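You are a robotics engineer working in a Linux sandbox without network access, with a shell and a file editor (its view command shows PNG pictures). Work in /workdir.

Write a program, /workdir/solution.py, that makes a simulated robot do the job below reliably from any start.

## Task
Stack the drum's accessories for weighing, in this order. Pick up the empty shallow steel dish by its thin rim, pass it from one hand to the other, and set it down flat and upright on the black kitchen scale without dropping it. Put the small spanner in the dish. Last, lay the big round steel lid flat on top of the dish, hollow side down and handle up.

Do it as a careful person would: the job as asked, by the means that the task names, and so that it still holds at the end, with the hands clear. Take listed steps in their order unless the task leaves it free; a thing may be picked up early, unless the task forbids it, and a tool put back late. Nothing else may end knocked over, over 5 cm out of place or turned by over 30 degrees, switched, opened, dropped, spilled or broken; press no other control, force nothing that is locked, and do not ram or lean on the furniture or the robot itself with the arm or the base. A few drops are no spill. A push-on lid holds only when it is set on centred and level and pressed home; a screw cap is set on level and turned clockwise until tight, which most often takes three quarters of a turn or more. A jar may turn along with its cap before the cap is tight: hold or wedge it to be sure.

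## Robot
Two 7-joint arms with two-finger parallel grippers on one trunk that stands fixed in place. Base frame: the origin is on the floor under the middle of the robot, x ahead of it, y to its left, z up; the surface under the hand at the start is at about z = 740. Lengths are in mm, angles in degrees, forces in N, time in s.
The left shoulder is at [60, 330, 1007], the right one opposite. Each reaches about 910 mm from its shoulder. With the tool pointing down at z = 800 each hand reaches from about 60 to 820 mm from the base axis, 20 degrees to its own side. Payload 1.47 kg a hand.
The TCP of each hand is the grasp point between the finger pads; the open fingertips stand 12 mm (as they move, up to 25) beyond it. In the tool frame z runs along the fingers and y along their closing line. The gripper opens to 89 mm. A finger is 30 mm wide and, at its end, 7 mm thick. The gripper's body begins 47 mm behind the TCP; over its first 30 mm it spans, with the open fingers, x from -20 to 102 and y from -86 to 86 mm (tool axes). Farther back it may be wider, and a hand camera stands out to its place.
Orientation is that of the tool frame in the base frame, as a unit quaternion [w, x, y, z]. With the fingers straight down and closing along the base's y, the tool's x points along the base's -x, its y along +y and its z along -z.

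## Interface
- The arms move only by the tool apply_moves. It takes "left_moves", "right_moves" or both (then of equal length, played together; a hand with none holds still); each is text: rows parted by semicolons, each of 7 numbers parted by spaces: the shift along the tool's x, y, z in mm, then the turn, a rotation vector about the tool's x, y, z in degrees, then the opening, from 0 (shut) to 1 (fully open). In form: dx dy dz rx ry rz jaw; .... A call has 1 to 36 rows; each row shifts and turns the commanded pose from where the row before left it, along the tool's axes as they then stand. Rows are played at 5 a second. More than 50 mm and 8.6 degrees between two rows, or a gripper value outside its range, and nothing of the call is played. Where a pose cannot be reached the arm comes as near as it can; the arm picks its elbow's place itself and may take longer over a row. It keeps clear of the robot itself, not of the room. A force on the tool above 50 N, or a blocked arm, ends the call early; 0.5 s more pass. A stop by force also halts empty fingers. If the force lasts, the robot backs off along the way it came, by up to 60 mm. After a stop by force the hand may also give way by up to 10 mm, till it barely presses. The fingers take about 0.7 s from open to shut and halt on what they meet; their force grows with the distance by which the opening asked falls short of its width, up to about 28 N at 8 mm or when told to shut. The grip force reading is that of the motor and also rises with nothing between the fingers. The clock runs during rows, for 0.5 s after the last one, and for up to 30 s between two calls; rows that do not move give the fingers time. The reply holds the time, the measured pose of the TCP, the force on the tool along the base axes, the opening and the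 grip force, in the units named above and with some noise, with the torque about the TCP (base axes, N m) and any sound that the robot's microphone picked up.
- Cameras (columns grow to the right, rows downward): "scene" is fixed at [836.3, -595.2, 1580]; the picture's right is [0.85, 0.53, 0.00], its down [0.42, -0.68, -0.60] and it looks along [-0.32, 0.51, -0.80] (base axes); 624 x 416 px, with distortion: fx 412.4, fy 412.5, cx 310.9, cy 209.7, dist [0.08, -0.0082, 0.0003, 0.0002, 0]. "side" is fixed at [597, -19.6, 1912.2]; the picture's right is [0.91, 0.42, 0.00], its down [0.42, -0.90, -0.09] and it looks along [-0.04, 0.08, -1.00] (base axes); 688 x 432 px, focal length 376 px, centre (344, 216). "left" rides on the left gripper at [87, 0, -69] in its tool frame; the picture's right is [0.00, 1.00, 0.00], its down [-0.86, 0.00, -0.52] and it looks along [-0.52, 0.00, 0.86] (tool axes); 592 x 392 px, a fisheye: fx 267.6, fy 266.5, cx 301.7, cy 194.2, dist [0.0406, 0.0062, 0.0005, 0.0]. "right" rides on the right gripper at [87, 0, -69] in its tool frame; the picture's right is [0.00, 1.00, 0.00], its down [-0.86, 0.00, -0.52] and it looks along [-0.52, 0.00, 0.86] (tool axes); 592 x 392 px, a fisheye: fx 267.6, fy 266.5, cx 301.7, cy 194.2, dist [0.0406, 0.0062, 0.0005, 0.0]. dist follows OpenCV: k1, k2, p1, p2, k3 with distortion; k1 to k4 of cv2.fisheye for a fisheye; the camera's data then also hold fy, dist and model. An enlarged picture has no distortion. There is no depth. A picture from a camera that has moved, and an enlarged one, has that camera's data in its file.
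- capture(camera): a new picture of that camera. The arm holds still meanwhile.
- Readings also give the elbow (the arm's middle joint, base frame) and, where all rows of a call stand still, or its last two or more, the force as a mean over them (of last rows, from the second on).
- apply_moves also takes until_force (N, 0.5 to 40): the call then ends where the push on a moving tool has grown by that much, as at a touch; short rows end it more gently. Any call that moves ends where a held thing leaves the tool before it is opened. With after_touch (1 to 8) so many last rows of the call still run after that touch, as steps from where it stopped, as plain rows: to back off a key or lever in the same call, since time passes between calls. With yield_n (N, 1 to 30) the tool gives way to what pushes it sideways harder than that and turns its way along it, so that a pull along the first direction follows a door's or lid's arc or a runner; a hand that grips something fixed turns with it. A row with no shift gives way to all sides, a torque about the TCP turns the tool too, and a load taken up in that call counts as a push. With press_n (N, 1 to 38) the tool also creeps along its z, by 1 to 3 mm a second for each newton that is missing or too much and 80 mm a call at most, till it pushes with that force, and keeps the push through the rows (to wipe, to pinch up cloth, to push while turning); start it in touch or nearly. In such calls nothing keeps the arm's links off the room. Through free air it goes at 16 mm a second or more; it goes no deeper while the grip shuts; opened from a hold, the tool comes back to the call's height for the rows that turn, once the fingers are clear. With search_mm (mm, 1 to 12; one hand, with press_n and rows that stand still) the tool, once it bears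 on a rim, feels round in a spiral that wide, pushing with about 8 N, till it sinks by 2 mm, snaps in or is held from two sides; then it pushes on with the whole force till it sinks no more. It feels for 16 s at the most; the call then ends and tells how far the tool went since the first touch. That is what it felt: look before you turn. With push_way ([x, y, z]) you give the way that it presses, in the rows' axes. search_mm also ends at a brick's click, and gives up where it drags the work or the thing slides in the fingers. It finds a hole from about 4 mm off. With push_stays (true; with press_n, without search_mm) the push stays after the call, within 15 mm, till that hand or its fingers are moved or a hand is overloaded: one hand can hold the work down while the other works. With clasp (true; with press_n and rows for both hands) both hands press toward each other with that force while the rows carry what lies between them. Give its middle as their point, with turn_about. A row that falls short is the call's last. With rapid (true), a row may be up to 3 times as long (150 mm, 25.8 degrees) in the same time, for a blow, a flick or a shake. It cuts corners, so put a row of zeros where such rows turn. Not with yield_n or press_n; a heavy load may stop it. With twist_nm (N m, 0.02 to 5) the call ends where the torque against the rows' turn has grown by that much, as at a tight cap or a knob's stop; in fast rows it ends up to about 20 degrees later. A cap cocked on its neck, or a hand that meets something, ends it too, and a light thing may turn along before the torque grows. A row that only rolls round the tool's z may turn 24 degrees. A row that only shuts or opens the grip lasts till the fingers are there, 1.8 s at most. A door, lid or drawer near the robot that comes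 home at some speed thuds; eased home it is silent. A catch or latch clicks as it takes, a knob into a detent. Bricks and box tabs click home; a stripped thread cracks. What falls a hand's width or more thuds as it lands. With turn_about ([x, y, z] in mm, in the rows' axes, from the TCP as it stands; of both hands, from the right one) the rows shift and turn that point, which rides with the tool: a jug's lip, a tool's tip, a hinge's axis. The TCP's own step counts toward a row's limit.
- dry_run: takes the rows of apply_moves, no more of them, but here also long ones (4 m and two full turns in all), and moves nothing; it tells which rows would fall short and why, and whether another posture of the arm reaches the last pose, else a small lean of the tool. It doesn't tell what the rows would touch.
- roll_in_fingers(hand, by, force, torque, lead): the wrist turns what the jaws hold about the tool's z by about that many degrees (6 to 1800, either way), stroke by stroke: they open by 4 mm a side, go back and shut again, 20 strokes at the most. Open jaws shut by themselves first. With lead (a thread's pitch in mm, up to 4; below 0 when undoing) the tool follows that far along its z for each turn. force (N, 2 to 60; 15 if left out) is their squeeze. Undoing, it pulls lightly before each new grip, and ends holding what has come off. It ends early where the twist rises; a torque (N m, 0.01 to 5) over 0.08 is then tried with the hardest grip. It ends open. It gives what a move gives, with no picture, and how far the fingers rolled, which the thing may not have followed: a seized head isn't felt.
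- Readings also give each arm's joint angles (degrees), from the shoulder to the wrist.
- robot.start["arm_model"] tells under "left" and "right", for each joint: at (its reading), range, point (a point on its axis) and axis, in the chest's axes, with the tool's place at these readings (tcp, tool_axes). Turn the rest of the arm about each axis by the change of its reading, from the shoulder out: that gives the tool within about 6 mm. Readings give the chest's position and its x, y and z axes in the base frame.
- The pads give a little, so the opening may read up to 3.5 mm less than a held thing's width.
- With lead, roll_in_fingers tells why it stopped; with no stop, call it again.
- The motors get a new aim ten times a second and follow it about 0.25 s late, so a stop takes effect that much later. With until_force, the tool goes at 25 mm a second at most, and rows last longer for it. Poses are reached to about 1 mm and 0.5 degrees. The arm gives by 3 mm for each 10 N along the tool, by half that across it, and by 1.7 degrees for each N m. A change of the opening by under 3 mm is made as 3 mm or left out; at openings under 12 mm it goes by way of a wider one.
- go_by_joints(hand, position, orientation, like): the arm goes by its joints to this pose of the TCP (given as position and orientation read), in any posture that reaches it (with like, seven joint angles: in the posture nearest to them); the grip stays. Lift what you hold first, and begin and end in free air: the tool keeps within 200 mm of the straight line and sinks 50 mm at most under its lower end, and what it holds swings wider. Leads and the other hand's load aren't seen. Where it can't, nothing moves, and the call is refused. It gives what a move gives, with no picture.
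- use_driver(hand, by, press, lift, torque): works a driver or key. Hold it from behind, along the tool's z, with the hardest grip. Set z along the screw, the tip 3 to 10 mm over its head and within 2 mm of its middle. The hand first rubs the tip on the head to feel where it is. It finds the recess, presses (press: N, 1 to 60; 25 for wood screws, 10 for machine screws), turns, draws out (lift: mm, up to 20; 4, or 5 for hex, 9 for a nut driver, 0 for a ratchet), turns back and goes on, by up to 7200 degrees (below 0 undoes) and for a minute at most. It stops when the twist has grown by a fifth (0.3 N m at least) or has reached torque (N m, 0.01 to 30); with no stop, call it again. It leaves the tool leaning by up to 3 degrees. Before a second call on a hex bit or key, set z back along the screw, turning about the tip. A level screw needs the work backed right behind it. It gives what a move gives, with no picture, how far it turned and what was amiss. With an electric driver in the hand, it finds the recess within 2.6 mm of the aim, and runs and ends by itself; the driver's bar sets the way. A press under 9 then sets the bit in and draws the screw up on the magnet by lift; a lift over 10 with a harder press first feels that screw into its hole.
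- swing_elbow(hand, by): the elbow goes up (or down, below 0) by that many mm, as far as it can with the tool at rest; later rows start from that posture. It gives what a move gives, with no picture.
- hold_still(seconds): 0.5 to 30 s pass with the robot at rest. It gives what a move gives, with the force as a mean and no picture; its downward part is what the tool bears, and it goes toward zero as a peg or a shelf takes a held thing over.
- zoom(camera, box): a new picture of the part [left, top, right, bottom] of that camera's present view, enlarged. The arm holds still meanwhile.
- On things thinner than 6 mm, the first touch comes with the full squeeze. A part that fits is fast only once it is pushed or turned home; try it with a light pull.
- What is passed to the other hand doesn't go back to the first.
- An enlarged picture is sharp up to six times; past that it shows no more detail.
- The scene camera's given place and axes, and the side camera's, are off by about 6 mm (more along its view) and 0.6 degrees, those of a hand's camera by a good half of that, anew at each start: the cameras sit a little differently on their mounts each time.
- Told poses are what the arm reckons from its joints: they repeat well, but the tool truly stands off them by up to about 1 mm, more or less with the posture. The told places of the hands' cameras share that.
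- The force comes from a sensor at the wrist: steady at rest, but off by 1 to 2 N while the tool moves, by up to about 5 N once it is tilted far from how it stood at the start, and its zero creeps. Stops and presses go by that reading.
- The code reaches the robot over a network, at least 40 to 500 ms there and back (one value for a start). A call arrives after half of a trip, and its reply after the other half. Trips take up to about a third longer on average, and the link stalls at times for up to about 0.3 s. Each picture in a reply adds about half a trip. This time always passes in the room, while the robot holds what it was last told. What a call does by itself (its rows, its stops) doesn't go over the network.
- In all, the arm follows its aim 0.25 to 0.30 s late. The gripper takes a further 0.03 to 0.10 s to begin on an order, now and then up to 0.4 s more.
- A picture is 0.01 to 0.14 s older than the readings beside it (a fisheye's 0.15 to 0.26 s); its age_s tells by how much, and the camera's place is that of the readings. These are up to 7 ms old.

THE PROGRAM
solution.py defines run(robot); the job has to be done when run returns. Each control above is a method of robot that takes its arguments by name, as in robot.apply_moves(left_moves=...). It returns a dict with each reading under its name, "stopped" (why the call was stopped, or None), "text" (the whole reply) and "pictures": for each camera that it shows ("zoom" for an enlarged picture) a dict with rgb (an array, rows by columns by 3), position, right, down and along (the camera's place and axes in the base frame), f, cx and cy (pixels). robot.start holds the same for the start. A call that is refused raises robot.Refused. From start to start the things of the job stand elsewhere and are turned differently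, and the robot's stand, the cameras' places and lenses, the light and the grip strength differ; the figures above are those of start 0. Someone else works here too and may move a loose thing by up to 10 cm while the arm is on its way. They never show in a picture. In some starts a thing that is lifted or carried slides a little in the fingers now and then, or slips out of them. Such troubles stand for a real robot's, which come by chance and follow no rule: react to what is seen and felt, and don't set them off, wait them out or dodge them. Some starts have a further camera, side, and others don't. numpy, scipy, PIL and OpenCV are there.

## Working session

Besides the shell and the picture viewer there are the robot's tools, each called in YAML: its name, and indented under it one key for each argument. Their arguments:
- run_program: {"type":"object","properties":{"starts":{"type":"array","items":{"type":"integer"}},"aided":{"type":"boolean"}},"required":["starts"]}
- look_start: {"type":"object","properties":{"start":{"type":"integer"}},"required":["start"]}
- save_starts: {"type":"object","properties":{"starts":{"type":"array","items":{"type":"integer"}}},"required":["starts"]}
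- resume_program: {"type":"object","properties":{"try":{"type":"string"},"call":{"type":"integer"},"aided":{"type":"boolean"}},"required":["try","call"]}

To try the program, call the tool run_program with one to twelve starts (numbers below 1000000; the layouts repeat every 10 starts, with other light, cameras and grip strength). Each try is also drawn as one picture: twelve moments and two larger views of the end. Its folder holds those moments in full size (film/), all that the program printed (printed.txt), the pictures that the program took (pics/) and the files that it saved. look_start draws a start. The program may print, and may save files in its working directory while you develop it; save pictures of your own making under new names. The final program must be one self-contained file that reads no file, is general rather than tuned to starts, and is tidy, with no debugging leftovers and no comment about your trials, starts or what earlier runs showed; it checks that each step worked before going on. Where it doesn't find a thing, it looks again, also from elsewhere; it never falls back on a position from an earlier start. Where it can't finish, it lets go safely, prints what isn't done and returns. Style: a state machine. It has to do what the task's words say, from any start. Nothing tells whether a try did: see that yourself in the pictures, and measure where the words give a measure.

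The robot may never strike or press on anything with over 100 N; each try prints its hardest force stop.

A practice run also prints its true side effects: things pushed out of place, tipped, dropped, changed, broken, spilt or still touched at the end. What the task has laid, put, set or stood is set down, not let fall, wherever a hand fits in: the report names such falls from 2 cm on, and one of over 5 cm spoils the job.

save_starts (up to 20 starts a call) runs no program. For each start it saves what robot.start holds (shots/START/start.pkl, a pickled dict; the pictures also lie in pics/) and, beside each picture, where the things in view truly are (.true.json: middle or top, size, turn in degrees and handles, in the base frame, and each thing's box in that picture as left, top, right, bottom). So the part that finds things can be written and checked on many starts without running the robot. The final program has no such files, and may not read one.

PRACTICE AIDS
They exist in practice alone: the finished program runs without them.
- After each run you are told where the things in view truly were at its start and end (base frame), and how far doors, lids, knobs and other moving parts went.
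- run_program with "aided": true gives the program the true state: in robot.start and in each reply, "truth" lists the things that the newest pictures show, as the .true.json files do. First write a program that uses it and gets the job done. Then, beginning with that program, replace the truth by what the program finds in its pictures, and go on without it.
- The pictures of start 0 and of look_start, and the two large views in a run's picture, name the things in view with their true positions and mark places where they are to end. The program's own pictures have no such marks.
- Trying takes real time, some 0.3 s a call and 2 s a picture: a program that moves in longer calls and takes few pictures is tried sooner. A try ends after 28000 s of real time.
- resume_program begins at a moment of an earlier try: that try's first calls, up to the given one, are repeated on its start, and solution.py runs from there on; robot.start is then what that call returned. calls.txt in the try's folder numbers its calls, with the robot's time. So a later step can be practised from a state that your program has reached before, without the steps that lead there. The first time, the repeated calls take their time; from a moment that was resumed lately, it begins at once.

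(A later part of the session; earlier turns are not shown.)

run_program:
  starts: [100,101,102,103,104,105,106,107,108,109,110,111]

```text
start 100: the program ran to its end; ended at 192 s after 102 calls; force stops 0; side effects: none; picture: runs/010_start100/film.png
truly, at the start (base frame, mm): steel parts dish middle [619.0, -304.0, 761.0], turned -60.0 degrees; kitchen scale pan top [708.0, 10.0, 758.0], turned -90.0 degrees; spanner middle [542.0, 94.0, 743.0], turned 80.0 degrees; drum lid middle [569.0, 398.0, 772.0], turned -120.0 degrees; kitchen scale tare button middle [604.0, -45.0, 759.0], slid to -0.0 (shut 0.0, open 2.0)
truly, at the end (base frame, mm): steel parts dish middle [707.0, 11.0, 779.0], turned -14.0 degrees; kitchen scale pan top [708.0, 10.0, 758.0], turned -90.0 degrees; spanner middle [706.0, 10.0, 775.0], turned 64.0 degrees; drum lid middle [706.0, 10.0, 811.0], turned 154.0 degrees; kitchen scale tare button middle [604.0, -45.0, 759.0], slid to -0.0 (shut 0.0, open 2.0)
truly, parts that move: kitchen scale tare button slides from 0 (shut) to 2 (open) mm: -0 at the start, -0 to -0 on the way, -0 at the end
The dish is on the scale, with the spanner in it and the lid on top.

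start 101: the program ran to its end; ended at 212 s after 103 calls; force stops 0; side effects: none; picture: runs/010_start101/film.png
truly, at the start (base frame, mm): steel parts dish middle [608.0, -322.0, 761.0], turned -142.0 degrees; kitchen scale pan top [708.0, -40.0, 758.0], turned -90.0 degrees; spanner middle [442.0, -168.0, 743.0], turned 94.0 degrees; drum lid middle [600.0, 330.0, 772.0], turned -143.0 degrees; kitchen scale tare button middle [604.0, -95.0, 759.0], slid to -0.0 (shut 0.0, open 2.0); kitchen scale middle [690.0, -40.0, 749.0], turned -90.0 degrees
truly, at the end (base frame, mm): steel parts dish middle [709.0, -42.0, 779.0], turned -97.0 degrees; kitchen scale pan top [708.0, -40.0, 758.0], turned -90.0 degrees; spanner middle [711.0, -43.0, 775.0], turned 115.0 degrees; drum lid middle [712.0, -47.0, 811.0], turned 150.0 degrees; kitchen scale tare button middle [604.0, -95.0, 759.0], slid to -0.0 (shut 0.0, open 2.0)
truly, parts that move: kitchen scale tare button slides from 0 (shut) to 2 (open) mm: -0 at the start, -0 to -0 on the way, -0 at the end
The dish is on the scale, with the spanner in it and the lid on top.

start 102: the program ran to its end; ended at 246 s after 105 calls; force stops 0; side effects: none; picture: runs/010_start102/film.png
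truly, at the start (base frame, mm): steel parts dish middle [573.0, -311.0, 761.0], turned -158.0 degrees; kitchen scale pan top [708.0, -40.0, 758.0], turned -90.0 degrees; spanner middle [470.0, 90.0, 743.0], turned 44.0 degrees; drum lid middle [585.0, 400.0, 772.0], turned -134.0 degrees; kitchen scale tare button middle [604.0, -95.0, 759.0], slid to -0.0 (shut 0.0, open 2.0); kitchen scale middle [690.0, -40.0, 749.0], turned -90.0 degrees
truly, at the end (base frame, mm): steel parts dish middle [709.0, -40.0, 779.0], turned -114.0 degrees; kitchen scale pan top [708.0, -40.0, 758.0], turned -90.0 degrees; spanner middle [711.0, -40.0, 775.0], turned -119.0 degrees; drum lid middle [709.0, -43.0, 811.0], turned 150.0 degrees; kitchen scale tare button middle [604.0, -95.0, 759.0], slid to -0.0 (shut 0.0, open 2.0)
truly, parts that move: kitchen scale tare button slides from 0 (shut) to 2 (open) mm: -0 at the start, -0 to -0 on the way, -0 at the end
The dish is on the scale, with the spanner in it and the lid on top.

start 103: the program ran to its end; ended at 204 s after 103 calls; force stops 0; side effects: none; picture: runs/010_start103/film.png
truly, at the start (base frame, mm): steel parts dish middle [441.0, -353.0, 761.0], turned 110.0 degrees; kitchen scale pan top [608.0, -40.0, 758.0], turned -90.0 degrees; spanner middle [378.0, -16.0, 743.0], turned 17.0 degrees; drum lid middle [456.0, 392.0, 772.0], turned 100.0 degrees; kitchen scale tare button middle [504.0, -95.0, 759.0], slid to -0.0 (shut 0.0, open 2.0); kitchen scale middle [590.0, -40.0, 749.0], turned -90.0 degrees; polishing cloth middle [693.0, -632.0, 741.0], its own corners [[604.0, -560.0, 742.0], [621.0, -716.0, 741.0], [778.0, -702.0, 741.0], [761.0, -546.0, 741.0]],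 100% lying open
truly, at the end (base frame, mm): steel parts dish middle [607.0, -43.0, 779.0], turned 155.0 degrees; kitchen scale pan top [608.0, -40.0, 758.0], turned -90.0 degrees; spanner middle [609.0, -44.0, 775.0], turned 118.0 degrees; drum lid middle [608.0, -46.0, 811.0], turned 146.0 degrees; kitchen scale tare button middle [504.0, -95.0, 759.0], slid to -0.0 (shut 0.0, open 2.0); washer middle [812.0, -373.0, 760.0], turned -90.0 degrees; kitchen scale middle [590.0, -40.0, 749.0], turned -90.0 degrees; washer middle [808.0, -297.0, 760.0], turned -90.0 degrees; wide washer middle [822.0, -345.0, 766.0], turned -88.0 degrees; polishing cloth middle [693.0, -632.0, 741.0], its own corners [[604.0, -560.0, 742.0], [621.0, -716.0, 741.0], [778.0, -702.0, 741.0], [761.0, -546.0, 741.0]], 100% lying open; sleeve nut middle [825.0, -336.0, 763.0], turned -145.0 degrees; sleeve nut middle [824.0, -305.0, 763.0], turned 153.0 degrees; washer middle [830.0, -313.0, 768.0], turned -90.0 degrees
truly, parts that move: kitchen scale tare button slides from 0 (shut) to 2 (open) mm: -0 at the start, -0 to -0 on the way, -0 at the end
The dish is on the scale, with the spanner in it and the lid on top.

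start 104: the program ran to its end; ended at 228 s after 116 calls; force stops 0; side effects: none; picture: runs/010_start104/film.png
truly, at the start (base frame, mm): steel parts dish middle [592.0, -196.0, 761.0], turned 15.0 degrees; kitchen scale pan top [658.0, 10.0, 758.0], turned -90.0 degrees; spanner middle [440.0, -17.0, 743.0], turned 171.0 degrees; drum lid middle [562.0, 394.0, 772.0], turned -40.0 degrees; kitchen scale tare button middle [554.0, -45.0, 759.0], slid to -0.0 (shut 0.0, open 2.0); kitchen scale middle [640.0, 10.0, 749.0], turned -90.0 degrees
truly, at the end (base frame, mm): steel parts dish middle [659.0, 9.0, 779.0], turned 60.0 degrees; kitchen scale pan top [658.0, 10.0, 758.0], turned -90.0 degrees; spanner middle [659.0, 9.0, 775.0], turned 63.0 degrees; drum lid middle [660.0, 7.0, 811.0], turned -28.0 degrees; kitchen scale tare button middle [554.0, -45.0, 759.0], slid to -0.0 (shut 0.0, open 2.0); polishing cloth middle [743.0, -582.0, 741.0], its own corners [[654.0, -510.0, 742.0], [671.0, -667.0, 741.0], [828.0, -652.0, 741.0], [811.0, -496.0, 741.0]], 100% lying open
truly, parts that move: kitchen scale tare button slides from 0 (shut) to 2 (open) mm: -0 at the start, -0 to -0 on the way, -0 at the end
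Could not pick up the spanner: the spanner has moved.
The dish is on the scale, with the spanner in it and the lid on top.

start 105: the program ran to its end; ended at 208 s after 105 calls; force stops 0; side effects: none; picture: runs/010_start105/film.png
truly, at the start (base frame, mm): steel parts dish middle [594.0, -357.0, 761.0], turned 126.0 degrees; kitchen scale pan top [658.0, 10.0, 758.0], turned -90.0 degrees; spanner middle [403.0, -248.0, 743.0], turned -71.0 degrees; drum lid middle [602.0, 342.0, 772.0], turned 163.0 degrees; kitchen scale tare button middle [554.0, -45.0, 759.0], slid to -0.0 (shut 0.0, open 2.0); kitchen scale middle [640.0, 10.0, 749.0], turned -90.0 degrees
truly, at the end (base frame, mm): steel parts dish middle [655.0, 10.0, 779.0], turned 172.0 degrees; kitchen scale pan top [658.0, 10.0, 758.0], turned -90.0 degrees; spanner middle [657.0, 9.0, 775.0], turned 120.0 degrees; drum lid middle [654.0, 9.0, 811.0], turned 152.0 degrees; kitchen scale tare button middle [554.0, -45.0, 759.0], slid to -0.0 (shut 0.0, open 2.0); polishing cloth middle [743.0, -582.0, 741.0], its own corners [[654.0, -510.0, 742.0], [671.0, -666.0, 741.0], [828.0, -652.0, 741.0], [811.0, -496.0, 741.0]], 100% lying open
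truly, parts that move: kitchen scale tare button slides from 0 (shut) to 2 (open) mm: -0 at the start, -0 to -0 on the way, -0 at the end
The dish is on the scale, with the spanner in it and the lid on top.

start 106: the program ran to its end; ended at 227 s after 105 calls; force stops 0; side effects: none; picture: runs/010_start106/film.png
truly, at the start (base frame, mm): steel parts dish middle [522.0, -368.0, 761.0], turned -134.0 degrees; kitchen scale pan top [658.0, -40.0, 758.0], turned -90.0 degrees; spanner middle [407.0, 46.0, 743.0], turned 77.0 degrees; drum lid middle [527.0, 400.0, 772.0], turned 91.0 degrees; kitchen scale tare button middle [554.0, -95.0, 759.0], slid to -0.0 (shut 0.0, open 2.0); kitchen scale middle [640.0, -40.0, 749.0], turned -90.0 degrees
truly, at the end (base frame, mm): steel parts dish middle [656.0, -44.0, 779.0], turned -88.0 degrees; kitchen scale pan top [658.0, -40.0, 758.0], turned -90.0 degrees; spanner middle [657.0, -43.0, 775.0], turned 58.0 degrees; drum lid middle [654.0, -45.0, 811.0], turned -32.0 degrees; kitchen scale tare button middle [554.0, -95.0, 759.0], slid to -0.0 (shut 0.0, open 2.0)
truly, parts that move: kitchen scale tare button slides from 0 (shut) to 2 (open) mm: -0 at the start, -0 to -0 on the way, -0 at the end
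The dish is on the scale, with the spanner in it and the lid on top.

start 107: the program ran to its end; ended at 199 s after 103 calls; force stops 0; side effects: none; picture: runs/010_start107/film.png
truly, at the start (base frame, mm): steel parts dish middle [484.0, -379.0, 761.0], turned 170.0 degrees; kitchen scale pan top [658.0, -40.0, 758.0], turned -90.0 degrees; spanner middle [563.0, -218.0, 743.0], turned -92.0 degrees; drum lid middle [516.0, 407.0, 772.0], turned -107.0 degrees; kitchen scale tare button middle [554.0, -95.0, 759.0], slid to -0.0 (shut 0.0, open 2.0); kitchen scale middle [640.0, -40.0, 749.0], turned -90.0 degrees
truly, at the end (base frame, mm): steel parts dish middle [656.0, -42.0, 779.0], turned -144.0 degrees; kitchen scale pan top [658.0, -40.0, 758.0], turned -90.0 degrees; spanner middle [657.0, -42.0, 775.0], turned -63.0 degrees; drum lid middle [654.0, -44.0, 811.0], turned 148.0 degrees; kitchen scale tare button middle [554.0, -95.0, 759.0], slid to -0.0 (shut 0.0, open 2.0)
truly, parts that move: kitchen scale tare button slides from 0 (shut) to 2 (open) mm: -0 at the start, -0 to -0 on the way, -0 at the end
The dish is on the scale, with the spanner in it and the lid on top.

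start 108: the program ran to its end; ended at 219 s after 107 calls; force stops 0; side effects: none; picture: runs/010_start108/film.png
truly, at the start (base frame, mm): steel parts dish middle [600.0, -391.0, 761.0], turned -68.0 degrees; kitchen scale pan top [658.0, -40.0, 758.0], turned -90.0 degrees; spanner middle [508.0, -229.0, 743.0], turned 134.0 degrees; drum lid middle [501.0, 393.0, 772.0], turned -86.0 degrees; kitchen scale tare button middle [554.0, -95.0, 759.0], slid to -0.0 (shut 0.0, open 2.0); kitchen scale middle [640.0, -40.0, 749.0], turned -90.0 degrees
truly, at the end (base frame, mm): steel parts dish middle [655.0, -43.0, 779.0], turned -23.0 degrees; kitchen scale pan top [658.0, -40.0, 758.0], turned -90.0 degrees; spanner middle [656.0, -44.0, 775.0], turned -64.0 degrees; drum lid middle [653.0, -45.0, 811.0], turned 148.0 degrees; kitchen scale tare button middle [554.0, -95.0, 759.0], slid to -0.0 (shut 0.0, open 2.0)
truly, parts that move: kitchen scale tare button slides from 0 (shut) to 2 (open) mm: -0 at the start, -0 to -0 on the way, -0 at the end
The dish is on the scale, with the spanner in it and the lid on top.

start 109: the program ran to its end; ended at 192 s after 102 calls; force stops 0; side effects: none; picture: runs/010_start109/film.png
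truly, at the start (base frame, mm): steel parts dish middle [574.0, -223.0, 761.0], turned -115.0 degrees; kitchen scale pan top [608.0, 10.0, 758.0], turned -90.0 degrees; spanner middle [429.0, 94.0, 743.0], turned -59.0 degrees; drum lid middle [544.0, 452.0, 772.0], turned 179.0 degrees; washer middle [811.0, -323.0, 760.0], turned -90.0 degrees; wide washer middle [822.0, -295.0, 766.0], turned -88.0 degrees; washer middle [808.0, -247.0, 760.0], turned -90.0 degrees; washer middle [804.0, -383.0, 760.0], turned -90.0 degrees; sleeve nut middle [825.0, -286.0, 763.0], turned -145.0 degrees; sleeve nut middle [822.0, -353.0, 764.0], turned -23.0 degrees; washer middle [830.0, -263.0, 768.0], turned -90.0 degrees; sleeve nut middle [824.0, -255.0, 763.0], turned 153.0 degrees; sleeve nut middle [835.0, -334.0, 765.0], turned -123.0 degrees; washer middle [830.0, -338.0, 760.0], turned 38.0 degrees; sleeve nut middle [833.0, -359.0, 765.0], turned 158.0 degrees; sleeve nut middle [839.0, -265.0, 763.0], turned -13.0 degrees
truly, at the end (base frame, mm): steel parts dish middle [608.0, 10.0, 779.0], turned -69.0 degrees; kitchen scale pan top [608.0, 10.0, 758.0], turned -90.0 degrees; spanner middle [610.0, 10.0, 775.0], turned -120.0 degrees; drum lid middle [606.0, 9.0, 811.0], turned 149.0 degrees; kitchen scale tare button middle [504.0, -45.0, 759.0], slid to -0.0 (shut 0.0, open 2.0); polishing cloth middle [693.0, -582.0, 741.0], its own corners [[604.0, -510.0, 742.0], [621.0, -667.0, 741.0], [778.0, -652.0, 741.0], [761.0, -496.0, 741.0]], 100% lying open; washer middle [804.0, -383.0, 760.0], turned -90.0 degrees; washer middle [811.0, -323.0, 760.0], turned -90.0 degrees; sleeve nut middle [822.0, -353.0, 764.0], turned -23.0 degrees; wide washer middle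 [822.0, -295.0, 766.0], turned -88.0 degrees; washer middle [808.0, -247.0, 760.0], turned -90.0 degrees
truly, parts that move: kitchen scale tare button slides from 0 (shut) to 2 (open) mm: -0 at the start, -0 to -0 on the way, -0 at the end
The dish is on the scale, with the spanner in it and the lid on top.

start 110: the program ran to its end; ended at 215 s after 102 calls; force stops 0; side effects: none; picture: runs/010_start110/film.png
truly, at the start (base frame, mm): steel parts dish middle [619.0, -304.0, 761.0], turned -60.0 degrees; kitchen scale pan top [708.0, 10.0, 758.0], turned -90.0 degrees; spanner middle [542.0, 94.0, 743.0], turned 80.0 degrees; drum lid middle [569.0, 398.0, 772.0], turned -120.0 degrees; kitchen scale tare button middle [604.0, -45.0, 759.0], slid to -0.0 (shut 0.0, open 2.0); kitchen scale middle [690.0, 10.0, 749.0], turned -90.0 degrees
truly, at the end (base frame, mm): steel parts dish middle [709.0, 11.0, 779.0], turned -17.0 degrees; kitchen scale pan top [708.0, 10.0, 758.0], turned -90.0 degrees; spanner middle [709.0, 12.0, 775.0], turned 64.0 degrees; drum lid middle [708.0, 10.0, 811.0], turned 154.0 degrees; kitchen scale tare button middle [604.0, -45.0, 759.0], slid to -0.0 (shut 0.0, open 2.0)
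truly, parts that move: kitchen scale tare button slides from 0 (shut) to 2 (open) mm: -0 at the start, -0 to -0 on the way, -0 at the end
The dish is on the scale, with the spanner in it and the lid on top.

start 111: the program ran to its end; ended at 213 s after 103 calls; force stops 0; side effects: none; picture: runs/010_start111/film.png
truly, at the start (base frame, mm): steel parts dish middle [608.0, -322.0, 761.0], turned -142.0 degrees; kitchen scale pan top [708.0, -40.0, 758.0], turned -90.0 degrees; spanner middle [442.0, -168.0, 743.0], turned 94.0 degrees; drum lid middle [600.0, 330.0, 772.0], turned -143.0 degrees; kitchen scale tare button middle [604.0, -95.0, 759.0], slid to -0.0 (shut 0.0, open 2.0); kitchen scale middle [690.0, -40.0, 749.0], turned -90.0 degrees
truly, at the end (base frame, mm): steel parts dish middle [707.0, -43.0, 779.0], turned -96.0 degrees; kitchen scale pan top [708.0, -40.0, 758.0], turned -90.0 degrees; spanner middle [709.0, -44.0, 775.0], turned 115.0 degrees; drum lid middle [705.0, -45.0, 811.0], turned 150.0 degrees
truly, parts that move: kitchen scale tare button slides from 0 (shut) to 2 (open) mm: -0 at the start, -0 to -0 on the way, -0 at the end
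The dish is on the scale, with the spanner in it and the lid on top.
```

```bash
cd /workdir && wc -l src/*.py && cat src/0_head.py src/a_geometry.py src/b_view.py
```

```text
   18 src/0_head.py
  103 src/a_geometry.py
  153 src/b_view.py
  270 src/c_things.py
  162 src/d_arms.py
  322 src/e_job.py
 1028 total
"""Stack a dish, a spanner and a lid on the kitchen scale.

The job is a state machine (class Job, at the end). Things are found by fitting their outlines to
the edges in the pictures. Every grip is checked by sight and by the fingers' width, and every
setting down by touch and by a look afterwards; a step that fails is done again from a new look.
"""
from collections import Counter
from enum import Enum

import cv2
import numpy as np
from scipy.spatial.transform import Rotation

TABLE = 740.0        # height of the table top
SAFE_HEIGHT = 920.0  # from here up the fingers pass over all the things
WIDE_OPEN = 89.0


# ---------------------------------------------------------------- geometry

UP = np.array([0.0, 0.0, 1.0])


def unit(vector):
    vector = np.asarray(vector, float)
    return vector / (np.linalg.norm(vector, axis=-1, keepdims=True) + 1e-12)


def heading(degrees):
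    """The level unit vector that points this many degrees left of straight ahead."""
    angle = np.radians(degrees)
    return np.stack([np.cos(angle), np.sin(angle), np.zeros_like(angle)], -1)


def bearing(vector):
    return float(np.degrees(np.arctan2(vector[1], vector[0])))


def wrap(degrees, period=360.0):
    return (degrees + period / 2) % period - period / 2


def turn(axis, degrees):
    return Rotation.from_rotvec(unit(axis) * np.radians(degrees)).as_matrix()


def angle_between(a, b):
    return float(np.degrees(np.arccos(np.clip(unit(a) @ unit(b), -1, 1))))


def level_gap(a, b):
    return float(np.hypot(a[0] - b[0], a[1] - b[1]))


def at_height(point, z):
    return np.array([point[0], point[1], z], float)


def frame(x, z):
    """The axes with this z, and with x as near to the given one as can be."""
    z = unit(z)
    y = unit(np.cross(z, x))
    return np.stack([np.cross(y, z), y, z], 1)


def leaning(way, lean):
    """Tool axes with the fingers down, leaning by some degrees toward the way the camera stands out."""
    return frame(heading(way), np.tan(np.radians(lean)) * heading(way) - UP)


def ramp(value, low, high):
    return float(np.clip((value - low) / (high - low), 0, 1))


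class Pose:
    """A place p and axes R; `a @ b` chains two poses."""

    def __init__(self, p, R=np.eye(3)):
        self.p = np.array(p, float)
        self.R = np.array(R, float)

    def __matmul__(self, other):
        return Pose(self.apply(other.p), self.R @ other.R)

    def apply(self, points):
        return np.asarray(points, float) @ self.R.T + self.p

    def inverse(self):
        return Pose(-self.R.T @ self.p, self.R.T)

    def shifted(self, shift):
        return Pose(self.p + shift, self.R)

    def backed(self, distance):
        return self.shifted(-distance * self.R[:, 2])

    def facing(self, yaw):
        """The same place and z, with x turned toward this bearing."""
        return Pose(self.p, frame(heading(yaw), self.R[:, 2]))

    def nudged(self, step):
        """Shifted (mm) and turned about its own place (degrees), along the base axes."""
        return Pose(self.p + step[:3], Rotation.from_rotvec(step[3:], degrees=True).as_matrix() @ self.R)

    def step_to(self, other):
        rotation = Rotation.from_matrix(other.R @ self.R.T)
        return np.r_[other.p - self.p, rotation.as_rotvec(degrees=True)]

    def is_near(self, other, mm, degrees):
        step = self.step_to(other)
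        return np.linalg.norm(step[:3]) <= mm and np.linalg.norm(step[3:]) <= degrees

    @property
    def yaw(self):
        return bearing(self.R[:, 0])

    @property
    def tilt(self):
        return angle_between(self.R[:, 2], UP)


# ---------------------------------------------------------------- pictures

def tip_length(opening):
    """How far the fingertips stand beyond the TCP."""
    return float(np.interp(opening, [0, 22, 40, 62, 89], [24.5, 25.2, 23.8, 20.5, 12.0]))


def hand_boxes(opening):
    """Boxes in the tool frame, as pairs of corners, that cover fingers, links and body."""
    half, tip = opening / 2, tip_length(opening)
    boxes = [((-22, -60, -250), (24, 60, -45))]
    for side in (-1, 1):
        boxes.append(((-16, side * (half - 1), tip - 45), (16, side * (half + 9), tip + 1)))
        boxes.append(((-18, side * (half - 3), tip - 70), (18, side * (half + 22), tip - 38)))
    return boxes


class View:
    """One picture with its camera, and the hands (pose, opening) that may hide things in it."""

    def __init__(self, picture, hands=(), correction=np.zeros(3)):
        self.picture = picture
        self.hands = hands
        self.place = np.asarray(picture["position"], float) + correction
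        self.axes = np.stack([picture["right"], picture["down"], picture["along"]], 1).astype(float)
        self.rgb = cv2.GaussianBlur(np.asarray(picture["rgb"], np.float32), (0, 0), 0.8)
        self.level = np.log((self.rgb.mean(2) + self.rgb.min(2)) / 2 + 12)
        self.slope = gradient(self.level)

    def project(self, points):
        """Pixels of the points, and whether they lie in the picture."""
        picture = self.picture
        x, y, z = np.moveaxis((np.asarray(points, float) - self.place) @ self.axes, -1, 0)
        k = picture.get("dist")
        off_axis = np.arctan2(np.hypot(x, y), z)
        if picture.get("model") == "fisheye":
            gain = off_axis * np.polyval([*k[3::-1], 1], off_axis ** 2) / (np.hypot(x, y) + 1e-9)
            u, v = x * gain, y * gain
        else:
            u, v = x / np.maximum(z, 1), y / np.maximum(z, 1)
            if k is not None:
                r2 = np.minimum(u * u + v * v, 2)
                gain = np.polyval([k[4], k[1], k[0], 1], r2)
                u, v = (u * gain + 2 * k[2] * u * v + k[3] * (r2 + 2 * u * u),
                        v * gain + 2 * k[3] * u * v + k[2] * (r2 + 2 * v * v))
        column = picture["f"] * u + picture["cx"] - 0.5
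        row = picture.get("fy", picture["f"]) * v + picture["cy"] - 0.5
        rows, columns = self.level.shape
        inside = (off_axis < 1.06) & (column > 2) & (column < columns - 3) & (row > 2) & (row < rows - 3)
        return np.stack([column, row], -1), inside

    def hidden(self, points):
        """Whether a hand stands between the camera and each point."""
        covered = np.zeros(np.shape(points)[:-1], bool)
        for pose, opening in self.hands:
            eye = pose.inverse().apply(self.place)
            rays = pose.inverse().apply(points) - eye + 1e-9
            for corner, opposite in hand_boxes(opening):
                a, b = (corner - eye) / rays, (opposite - eye) / rays
                enters, leaves = np.minimum(a, b).max(-1), np.maximum(a, b).min(-1)
                covered |= (enters < leaves) & (enters < 1) & (leaves > 0)
        return covered

    def shows(self, points):
        return self.project(points)[1] & ~self.hidden(points)

    def levels_at(self, points):
        return sample(self.level, self.project(points)[0])


def gradient(image):
    return np.dstack([cv2.Scharr(image, cv2.CV_32F, 1, 0), cv2.Scharr(image, cv2.CV_32F, 0, 1)]) / 32


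def sample(image, pixels):
    """The image's values at a list or a grid of pixels."""
    grid = np.clip(pixels, -1e4, 1e4).astype(np.float32).reshape(-1, pixels.shape[-2], 2)
    values = cv2.remap(image, grid, None, cv2.INTER_LINEAR, borderMode=cv2.BORDER_REPLICATE)
    return values.reshape(pixels.shape[:-1] + image.shape[2:])


# ---------------------------------------------------------------- outlines

def line(start, end, spacing=2.5):
    """An edge as points and directions; seen from the camera, its left side is the brighter one."""
    start, end = np.array(start, float), np.array(end, float)
    count = max(2, round(np.linalg.norm(end - start) / spacing))
    points = start + np.outer((np.arange(count) + 0.5) / count, end - start)
    return points, np.tile(unit(end - start), (count, 1))


def arc(centre, radius, start=0, end=360, spacing=3.0):
    count = max(3, round(np.radians(end - start) * radius / spacing))
    angles = start + (end - start) * (np.arange(count) + 0.5) / count
    return np.array(centre, float) + radius * heading(angles), heading(angles + 90)


class Outline:
    """A thing's edges in its own frame. Either side of an edge in `either_way` may be the brighter."""

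    def __init__(self, edges, either_way=(), clear_edge=0.03):
        every = [*edges, *either_way]
        self.clear_edge = clear_edge
        self.points = np.vstack([points for points, _ in every])
        self.directions = np.vstack([directions for _, directions in every])
        self.edge = np.concatenate([np.full(len(points), i) for i, (points, _) in enumerate(every)])
        self.signed = self.edge < len(edges)

    def in_sight(self, view, pose):
        return view.shows(pose.apply(self.points))

    def evidence(self, view, pose, offsets):
        """Edge strength (0 to 1) at these pixel offsets across the outline, and the way across."""
        pixels = view.project(pose.apply(self.points))[0]
        along = unit(view.project(pose.apply(self.points + self.directions))[0] - pixels)
        across = along[:, ::-1] * (1, -1)
        slope = sample(view.slope, pixels[:, None] + offsets[:, None] * across[:, None])
        rise = np.einsum("ijk,ik->ij", slope, across)
        rise = np.where(self.signed[:, None], np.maximum(rise, 0), np.abs(rise))
        aligned = (rise ** 2 / (np.sum(slope ** 2, -1) + 1e-9)) ** 3
        return aligned * rise ** 2 / (rise ** 2 + self.clear_edge ** 2), rise, across

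    def support(self, view, pose, edges=None, slack=1.5):
        """The share of the outline, or of some of its edges, that the picture bears out."""
        chosen = np.ones_like(self.signed) if edges is None else np.isin(self.edge, edges)
        seen = self.in_sight(view, pose) & chosen
        strength = self.evidence(view, pose, np.linspace(-slack, slack, 5))[0].max(1)
        return float(strength[seen].sum() / max(seen.sum(), 0.55 * chosen.sum()))

    def fit(self, view, guess, spread, reach=8.0):
        """The pose near the guess whose outline lies best on the picture's edges.

        spread says how sure the guess is (mm and degrees, base axes); edges are first sought
        about `reach` pixels around, then ever more closely.
        """
        pose = guess
        prior = 1 / np.asarray(spread, float) ** 2
        for width in np.r_[np.geomspace(reach, 1.2, 14), [1.2] * 4]:
            offsets = np.arange(-round(5 * width), round(5 * width) + 1) / 2
            strength, rise, across = self.evidence(view, pose, offsets)
            pull = strength * rise * np.exp(-0.5 * (offsets / width) ** 2)
            total = pull.sum(1)
            miss = pull @ offsets / (total + 1e-9)
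            trust = self.in_sight(view, pose) * total / (total + 5 * self.clear_edge)
            weight = trust / (width ** 2 + miss ** 2)
            pixels = view.project(pose.apply(self.points))[0]
            moved = view.project([pose.nudged(0.2 * step).apply(self.points) for step in np.eye(6)])[0]
            rates = np.sum((moved - pixels) * across, -1) / 0.2
            pose = pose.nudged(np.linalg.solve((rates * weight) @ rates.T + np.diag(prior),
                                               rates @ (weight * miss) + prior * pose.step_to(guess)))
        return pose
```

```bash
cd /workdir && cat src/c_things.py
```

```text
def finger_outline(opening):
    """The dark fingers' silhouette, as the hand's own camera sees it."""
    strokes = (((-14.5, 0, -35), (-14.5, 0, -4)), ((-11, 0, 0), (11, 0, 0)), ((14.5, 2, 0), (14.5, 6, 0)),
               ((14.5, 6.8, -2), (14.5, 6.8, -15)), ((14.5, 7.8, -19), (14.5, 7.8, -37)))
    edges = []
    for side in (-1, 1):
        for stroke in strokes:
            ends = [(x, side * (opening / 2 + y), tip_length(opening) + z) for x, y, z in stroke]
            edges.append(line(*ends[::side], spacing=1.0))
    return Outline(edges)


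def mount_error(picture, tool, opening):
    """How far a hand's camera sits off its told place (tool axes), or None if the fingers don't show."""
    view, fingers = View(picture), finger_outline(opening)
    fits = [fingers.fit(view, tool, [5, 5, 5, 0.01, 0.01, 0.01], reach) for reach in (8, 14, 22)]
    best = max(fits, key=lambda pose: fingers.support(view, pose))
    return tool.R.T @ (tool.p - best.p) if fingers.support(view, best) > 0.7 else None


# ---------------------------------------------------------------- the things

class Thing(Outline):
    """A thing that is found by its outline."""

    name = ""
    height = 0.0                        # of its frame over what it stands on
    radius = 0.0
    floors = (TABLE, TABLE + 18)        # it may stand on the table or on the scale
    yaws = (0,)                         # turns at which its outline looks different
    cell = 2.0                          # grain of the plan view in which it is sought
    candidates = 3
    spread = (15, 15, 10, 6, 6, 0.01)   # how far a fit may stray from its guess
    least_score = 0.68
    opening = 0.0                       # of the fingers as they go round it
    widths = (0.0, 0.0)                 # what the fingers may read while they hold it

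    def score(self, view, pose):
        """How well the picture shows the thing at this pose, from 0 to 1."""
        raise NotImplementedError

    def variants(self, pose):
        """The poses that a match in the plan view may stand for."""
        return [pose]

    def guesses(self, view, z, middle, half_size):
        """Level poses at height z where the outline matches the picture's plan view best."""
        xs, ys = (m + np.arange(-h - self.radius, h + self.radius, self.cell) for m, h in zip(middle, half_size))
        grid = np.stack([*np.meshgrid(xs, ys), np.full((len(ys), len(xs)), z)], -1)
        shown = cv2.resize(view.shows(grid[::3, ::3]).astype(np.float32), (len(xs), len(ys)))
        slope = gradient(cv2.GaussianBlur(view.levels_at(grid), (0, 0), 0.8))
        slope *= (shown / np.sqrt(np.sum(slope ** 2, -1) + 0.04 ** 2))[..., None]
        points, directions = self.points[self.signed], self.directions[self.signed]
        reach = int(np.hypot(*points[:, :2].T).max() / self.cell) + 2
        best, best_yaw = np.zeros(shown.shape, np.float32), np.zeros(shown.shape)
        for yaw in self.yaws:
            cells = np.round(points @ turn(UP, yaw).T / self.cell).astype(int) + reach
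            template = np.zeros((2 * reach + 1, 2 * reach + 1, 3), np.float32)
            np.add.at(template, (cells[:, 1], cells[:, 0]), directions @ turn(UP, yaw + 90).T)
            match = sum(cv2.filter2D(slope[..., k], -1, template[..., k], borderType=cv2.BORDER_CONSTANT)
                        for k in (0, 1)) / len(cells)
            best_yaw[match > best] = yaw
            best = np.maximum(best, match)
        rows, columns = np.nonzero((best == cv2.dilate(best, np.ones((15, 15)))) & (best > 0.12))
        ranked = np.argsort(-best[rows, columns])[:self.candidates]
        return [Pose(grid[r, c], turn(UP, best_yaw[r, c])) for r, c in zip(rows[ranked], columns[ranked])]

    def best_of(self, view, poses, expected):
        """The pose that the picture bears out best, or None; the expected one needs less proof."""
        best = max(poses, key=lambda pose: self.score(view, pose))
        needed = 0.45 if best.is_near(expected, 8, 3) else self.least_score
        return best if self.score(view, best) >= needed else None

    def sightings(self, view, floor, middle, half_size):
        """Where the thing seems to stand on this floor, within an area."""
        poses = [self.fit(view, variant, self.spread, reach=5)
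                 for guess in self.guesses(view, floor + self.height, middle, half_size)
                 for variant in self.variants(guess)]
        return [pose for pose in poses if self.score(view, pose) >= self.least_score]

    def spot(self, view, expected):
        """The thing's pose at or around the expected one, or None."""
        poses = [self.fit(view, expected, self.spread, reach) for reach in (5, 14)]
        if max(self.score(view, pose) for pose in poses) < 0.85:
            for floor in self.floors:
                poses += self.sightings(view, floor, expected.p, (150, 150))
        return self.best_of(view, poses, expected)

    def spot_in_hand(self, view, tool, hold):
        """The pose of the held thing, which may have slid or swung between the pads, or None."""
        slides = [Pose((x, 0, z), turn((0, 1, 0), swing))
                  for x in (-10, 0, 10) for z in (0, 10) for swing in (-28, -14, 0, 14, 28)]
        poses = [self.fit(view, tool @ slide @ hold, self.spread, reach=14) for slide in slides]
        return self.best_of(view, [self.fit(view, tool @ hold, self.spread, reach=5), *poses], tool @ hold)

    @staticmethod
    def contrast(view, pose, inner, outer):
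        """How much brighter the picture is at the inner points than at the outer ones."""
        levels = []
        for points in (pose.apply(inner), pose.apply(outer)):
            shown = view.shows(points)
            if not shown.any():
                return 0.0
            levels.append(np.median(view.levels_at(points)[shown]))
        return float(levels[0] - levels[1])


class Scale(Thing):
    """Known by its display and tare button. The frame lies in the display, with y toward the pan."""

    name = "scale"
    height = 18.0
    radius = 40.0
    floors = (TABLE,)
    yaws = range(0, 180, 6)
    candidates = 6
    spread = (15, 15, 0.1, 0.1, 0.1, 8)
    pan = (0.0, 104.0, 0.0)
    button = (55.0, 0.0, 3.0)

    def __init__(self):
        corners = [(-30.3, -12.3, 0), (30.3, -12.3, 0), (30.3, 12.3, 0), (-30.3, 12.3, 0)]
        super().__init__([line(corners[i - 1], corners[i], 2) for i in range(4)])

    def variants(self, pose):
        return [pose, pose.facing(pose.yaw + 180)]

    def score(self, view, pose):
        sides = [self.support(view, pose, [edge]) for edge in range(4)]
        mark = self.contrast(view, pose, arc(self.button, 2.0)[0], arc(self.button, 13.0)[0])
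        return (np.mean(sides) + min(sides)) / 2 * ramp(mark, 0.0, 0.3)


class Dish(Thing):
    """Known by its rim and floor. The frame lies in the middle of the rim."""

    name = "dish"
    height = 42.0
    radius = 74.5
    opening = 36.0
    widths = (1.5, 10.0)
    depth = 29.0
    floor_radius = 62.5
    wall_slope = 20.0

    def __init__(self):
        super().__init__([arc((0, 0, 0), self.radius)], [arc((0, 0, -self.depth), self.floor_radius, spacing=4)])

    def in_sight(self, view, pose):
        eye = pose.inverse().apply(view.place)
        at_rim = self.points + (eye - self.points) * (-self.points[:, 2:] / (eye[2] - self.points[:, 2:]))
        return super().in_sight(view, pose) & (self.signed | (np.hypot(*at_rim[:, :2].T) < self.radius - 4))

    def score(self, view, pose):
        floor = np.vstack([arc((0, 0, -self.depth), r, spacing=10)[0] for r in (20, 45)])
        shine = self.contrast(view, pose, floor, arc((0, 0, 0), self.radius + 12, spacing=10)[0])
        edges = 0.65 * self.support(view, pose, [0]) + 0.35 * self.support(view, pose, [1], slack=2.0)
        return edges * ramp(shine, 0.0, 0.3)

    def grip(self, pose, arm, around):
        """The fingers along the sloping wall, so many degrees round the rim on the arm's side."""
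        outward = heading(arm.side * around)
        down_the_wall = -UP - np.tan(np.radians(self.wall_slope)) * outward
        axes = frame(heading(arm.side * (around - 90)), down_the_wall)
        return pose.facing(0) @ Pose((self.radius - 3) * outward, axes).backed(-1)


class Spanner(Thing):
    """Known by its shank, head and ring. The frame lies in its middle, with x toward the head."""

    name = "spanner"
    height = 4.0
    radius = 59.0
    yaws = range(0, 180, 4)
    cell = 1.5
    candidates = 8
    spread = (15, 15, 2, 0.5, 0.5, 8)
    least_score = 0.6
    opening = 24.0
    widths = (4.0, 14.0)

    def __init__(self):
        shank = [line((-44, -3.7, 0), (40, -5.2, 0)), line((40, 5.2, 0), (-44, 3.7, 0))]
        head = np.hstack([arc((49.5, 0, 0), 8.6, 50, 340, 1.5), line((57.6, -2.9, 0), (55.0, 6.6, 0), 1.0)])
        ring = arc((-51.5, 0, 1.5), 6.6, 30, 330, 1.5)
        hole, around = arc((-51.5, 0, 1.5), 4.2, spacing=1.5)
        edges = [*shank, head, ring, (hole, -around)]
        super().__init__(edges)
        self.faint, self.head, self.ring = (Outline([], either_way=part, clear_edge=0.012)
                                            for part in (edges, edges[2:3], edges[3:]))

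    def variants(self, pose):
        return [pose @ Pose((slide, 0, 0), turn(UP, yaw)) for yaw in (0, 180) for slide in (-4, 4)]

    def score(self, view, pose):
        shank = line((-40, 0, 0), (40, 0, 0))[0]
        shine = min(self.contrast(view, pose, shank, shank + (0, y, 0)) for y in (-9, 9))
        return np.mean([self.support(view, pose, [edge]) for edge in range(5)]) * ramp(shine, 0.0, 0.15)

    def spot_in_hand(self, view, tool, hold):
        """The fingers leave only the end that points toward the camera in plain sight."""
        end = self.head if hold.R[0, 0] > 0 else self.ring
        poses = [end.fit(view, tool @ hold @ Pose((slide, 0, 0)), (4, 4, 0.3, 0.1, 0.1, 0.1), reach=6)
                 for slide in range(-24, 25, 4)]
        best = max(poses, key=lambda pose: end.support(view, pose, slack=1.0))
        return best if end.support(view, best, slack=1.0) > 0.5 else tool @ hold

    def score_in_dish(self, view, dish):
        """How well the picture shows the spanner in the dish, where steel on steel leaves faint edges."""
        floor = dish @ Pose((0, 0, self.height - Dish.depth))
        guesses = [floor.facing(yaw) @ Pose((0, y, 0)) for yaw in self.yaws for y in range(-24, 25, 3)]
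        guesses.sort(key=lambda pose: self.faint.support(view, pose, [0, 1], slack=2.5))
        poses = [self.faint.fit(view, variant, (4, 4, 2, 1, 1, 4), reach=4)
                 for guess in guesses[-5:] for variant in self.variants(guess)]
        return max(np.mean([self.faint.support(view, pose, [edge], slack=1.0) for edge in range(5)])
                   for pose in poses)

    def grip(self, pose, arm, along):
        """The fingertips on either side of the shank, just clear of what it lies on."""
        place = pose.apply((along, 0, 0)) + (tip_length(self.opening) + 1) * UP
        return Pose(place, leaning(arm.way_along(pose), 0))


class Lid(Thing):
    """Known by its dome's bright edge. The frame lies in the middle of that, with x along the handle."""

    name = "lid"
    height = 23.0
    radius = 137.0
    cell = 2.5
    opening = 45.0
    widths = (5.0, 14.0)
    dome_radius = 131.0
    handle_height = 36.5
    handle_radius = 4.75
    over_dish = 2.0                     # of its frame over the rim that it rests on

    def __init__(self):
        super().__init__([arc((0, 0, 0), self.dome_radius, spacing=4)], clear_edge=0.02)

    def score(self, view, pose):
        dome = np.vstack([arc((0, 0, 5), r, spacing=15)[0] for r in (70, 115)])
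        shine = self.contrast(view, pose, dome, arc((0, 0, 0), self.radius + 12, spacing=15)[0])
        return self.support(view, pose, slack=2.0) * ramp(shine, -0.1, 0.2)

    def handle_support(self, view, pose):
        bar = pose @ Pose(self.handle_height * UP)
        flank = self.handle_radius * unit(np.cross(bar.inverse().apply(view.place), (1, 0, 0)))
        edges = [line(side * flank - (42, 0, 0), side * flank + (42, 0, 0)) for side in (-1, 1)]
        return Outline([], edges).support(view, bar, slack=2.0)

    def spot(self, view, expected):
        pose = super().spot(view, expected)
        if pose is None:
            return None
        yaws = np.arange(0, 180, 1.5)
        supports = np.array([self.handle_support(view, pose.facing(yaw)) for yaw in yaws])
        peak = yaws[supports.argmax()]
        offsets = wrap(yaws - peak, 180)
        weights = np.maximum(supports - 0.7 * supports.max(), 1e-9) * (np.abs(offsets) <= 20)
        return pose.facing(peak + np.average(offsets, weights=weights))

    def grip(self, pose, arm):
        """The fingers round the handle's middle, leaning along it for a longer reach."""
        return pose.facing(arm.way_along(pose)) @ Pose(self.handle_height * UP, leaning(0, 18)).backed(8)


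SCALE, DISH, SPANNER, LID = Scale(), Dish(), Spanner(), Lid()
```

```bash
cd /workdir && cat src/d_arms.py
```

```text
# ---------------------------------------------------------------- the robot

class Setback(Exception):
    """A step did not go as meant."""


class Refusal(Setback):
    """The robot would not make a move."""


class Body:
    """The robot with its two arms and its latest readings."""

    def __init__(self, robot):
        self.robot = robot
        self.readings = robot.start
        self.arms = [Arm(self, "left", 1), Arm(self, "right", -1)]

    def act(self, control, **arguments):
        """Call a control, and make sure that the hands still have what they held."""
        try:
            self.readings = control(**arguments)
        except self.robot.Refused as refusal:
            raise Refusal(f"a move was refused: {refusal}") from refusal
        for arm in self.arms:
            if arm.load and not arm.fits(arm.load):
                lost, arm.load = arm.load, None
                raise Setback(f"the {lost.name} slipped out of the {arm.name} hand")

    def view(self, camera, picture=None):
        """A new picture of the camera, or the given one, ready for measuring."""
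        picture = picture or self.robot.capture(camera=camera)["pictures"][camera]
        correction = sum(arm.camera_error(picture) for arm in self.arms if arm.name == camera)
        return View(picture, [(arm.pose, arm.width) for arm in self.arms], correction)


class Arm:
    """One arm with its hand and camera; side is 1 for the left and -1 for the right."""

    def __init__(self, body, name, side):
        self.body, self.name, self.side = body, name, side
        start = body.robot.start
        chest = Pose(start["chest position"], np.transpose(start["chest axes"]))
        self.shoulder = chest.apply(start["arm_model"][name]["point"][0])
        self.rest = Pose(at_height(self.shoulder + (390, side * 40, 0), TABLE + 260), leaning(0, 0))
        self.opening = WIDE_OPEN
        self.mount = None   # how far the camera sits off its told place
        self.load = None    # the thing that the hand holds
        self.hold = None    # that thing's pose in the tool frame
        self.origin = None  # the tool's pose when it took that thing

    def reading(self, key):
        return self.body.readings[f"{self.name}_{key}"]

    @property
    def pose(self):
        w, x, y, z = self.reading("orientation")
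        return Pose(self.reading("position"), Rotation.from_quat([x, y, z, w]).as_matrix())

    @property
    def width(self):
        return self.reading("gripper_width")

    @property
    def other(self):
        return next(arm for arm in self.body.arms if arm is not self)

    def fits(self, thing):
        return thing.widths[0] < self.width < thing.widths[1]

    def way_to(self, point):
        return bearing(point - self.shoulder)

    def way_along(self, pose):
        """Of the two ways along the pose's x, the one that leads away from the shoulder."""
        way = self.way_to(pose.p)
        return way + wrap(pose.yaw - way, 180)

    def camera_error(self, picture):
        if self.mount is None and self.width > WIDE_OPEN - 2:
            self.mount = mount_error(picture, self.pose, self.width)
        return np.zeros(3) if self.mount is None else self.pose.R @ self.mount

    def look(self):
        return self.body.view(self.name)

    def path(self, goal, step, pivot):
        """Poses from here to the goal: the pivot goes straight, and the wrist turns clear of its stop."""
        start = self.pose
        wrist = self.side * self.reading("joint angles")[6]
        first = self.way_to(start.p) + wrist + wrap(start.yaw - self.way_to(start.p) - wrist)
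        last = self.way_to(goal.p) + wrap(goal.yaw - self.way_to(goal.p))
        lean = turn(UP, -first) @ start.R
        tipping = Rotation.from_matrix(lean.T @ turn(UP, -last) @ goal.R).as_rotvec(degrees=True)
        shift = goal.apply(pivot) - start.apply(pivot)
        angle = np.hypot(last - first, np.linalg.norm(tipping))
        length = np.linalg.norm(shift) + np.radians(angle) * np.linalg.norm(pivot)
        count = int(max(length / step, angle / (5 if self.load else 7))) + 1
        poses = []
        for share in np.cumsum(np.convolve(np.ones(count), np.ones(3))) / (3 * count):
            axes = turn(UP, first + share * (last - first)) @ lean
            axes = axes @ Rotation.from_rotvec(share * tipping, degrees=True).as_matrix()
            poses.append(Pose(start.apply(pivot) + share * shift - axes @ pivot, axes))
        return poses

    def play(self, poses, **options):
        """Move through the poses; False if a stop ended that early."""
        rows = []
        for before, after in zip([self.pose, *poses], poses):
            change = before.inverse() @ after
            numbers = [*change.p, *Rotation.from_matrix(change.R).as_rotvec(degrees=True), self.opening / WIDE_OPEN]
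            rows.append(" ".join(f"{number:.3f}" for number in numbers))
        for first in range(0, len(rows), 36):
            moves = {f"{self.name}_moves": "; ".join(rows[first:first + 36])}
            self.body.act(self.body.robot.apply_moves, **moves, **options)
            if self.body.readings["stopped"]:
                return False
        return True

    def move(self, goal, step=35.0, opening=None):
        """Go through free air, by so many mm a row."""
        self.opening = self.opening if opening is None else opening
        pivot = self.hold.p if self.load else np.zeros(3)
        if not self.play([*self.path(goal, step, pivot), goal]) or not self.pose.is_near(goal, 12, 5):
            raise Setback(f"the {self.name} hand did not get to its place")

    def feel(self, goal, step, force):
        """Go slowly toward the goal; True if something is touched on the way."""
        touched = not self.play([*self.path(goal, step, np.zeros(3)), goal], until_force=force)
        if not touched and not self.pose.is_near(goal, 5, 3):
            raise Setback(f"the {self.name} hand did not get to its place")
        return touched

    def set_fingers(self, opening):
        self.opening = opening
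        self.play([self.pose] * 2)

    def withdraw(self):
        """Draw the empty fingers back, and go up to where the hand can travel."""
        if self.pose.p[2] < SAFE_HEIGHT - 5:
            self.move(self.pose.backed(55), step=15)
        if self.pose.p[2] < SAFE_HEIGHT - 5:
            self.move(Pose(at_height(self.pose.p, SAFE_HEIGHT), self.pose.R))

    def hover(self, point):
        """Bring the camera straight above the point."""
        self.withdraw()
        self.move(Pose(point, leaning(self.way_to(point), 18)).backed(195), opening=WIDE_OPEN)

    def park(self):
        """Go to the arm's own side, into a posture with every joint far from its stops."""
        if self.pose.is_near(self.rest, 10, 5):
            return
        self.withdraw()
        x, y, z, w = Rotation.from_matrix(self.rest.R).as_quat().tolist()
        try:
            self.body.act(self.body.robot.go_by_joints, hand=self.name, position=self.rest.p.tolist(),
                          orientation=[w, x, y, z], like=[0, -15, 0, 125, 0, 70, 0])
        except Refusal:
            self.move(self.rest)
```

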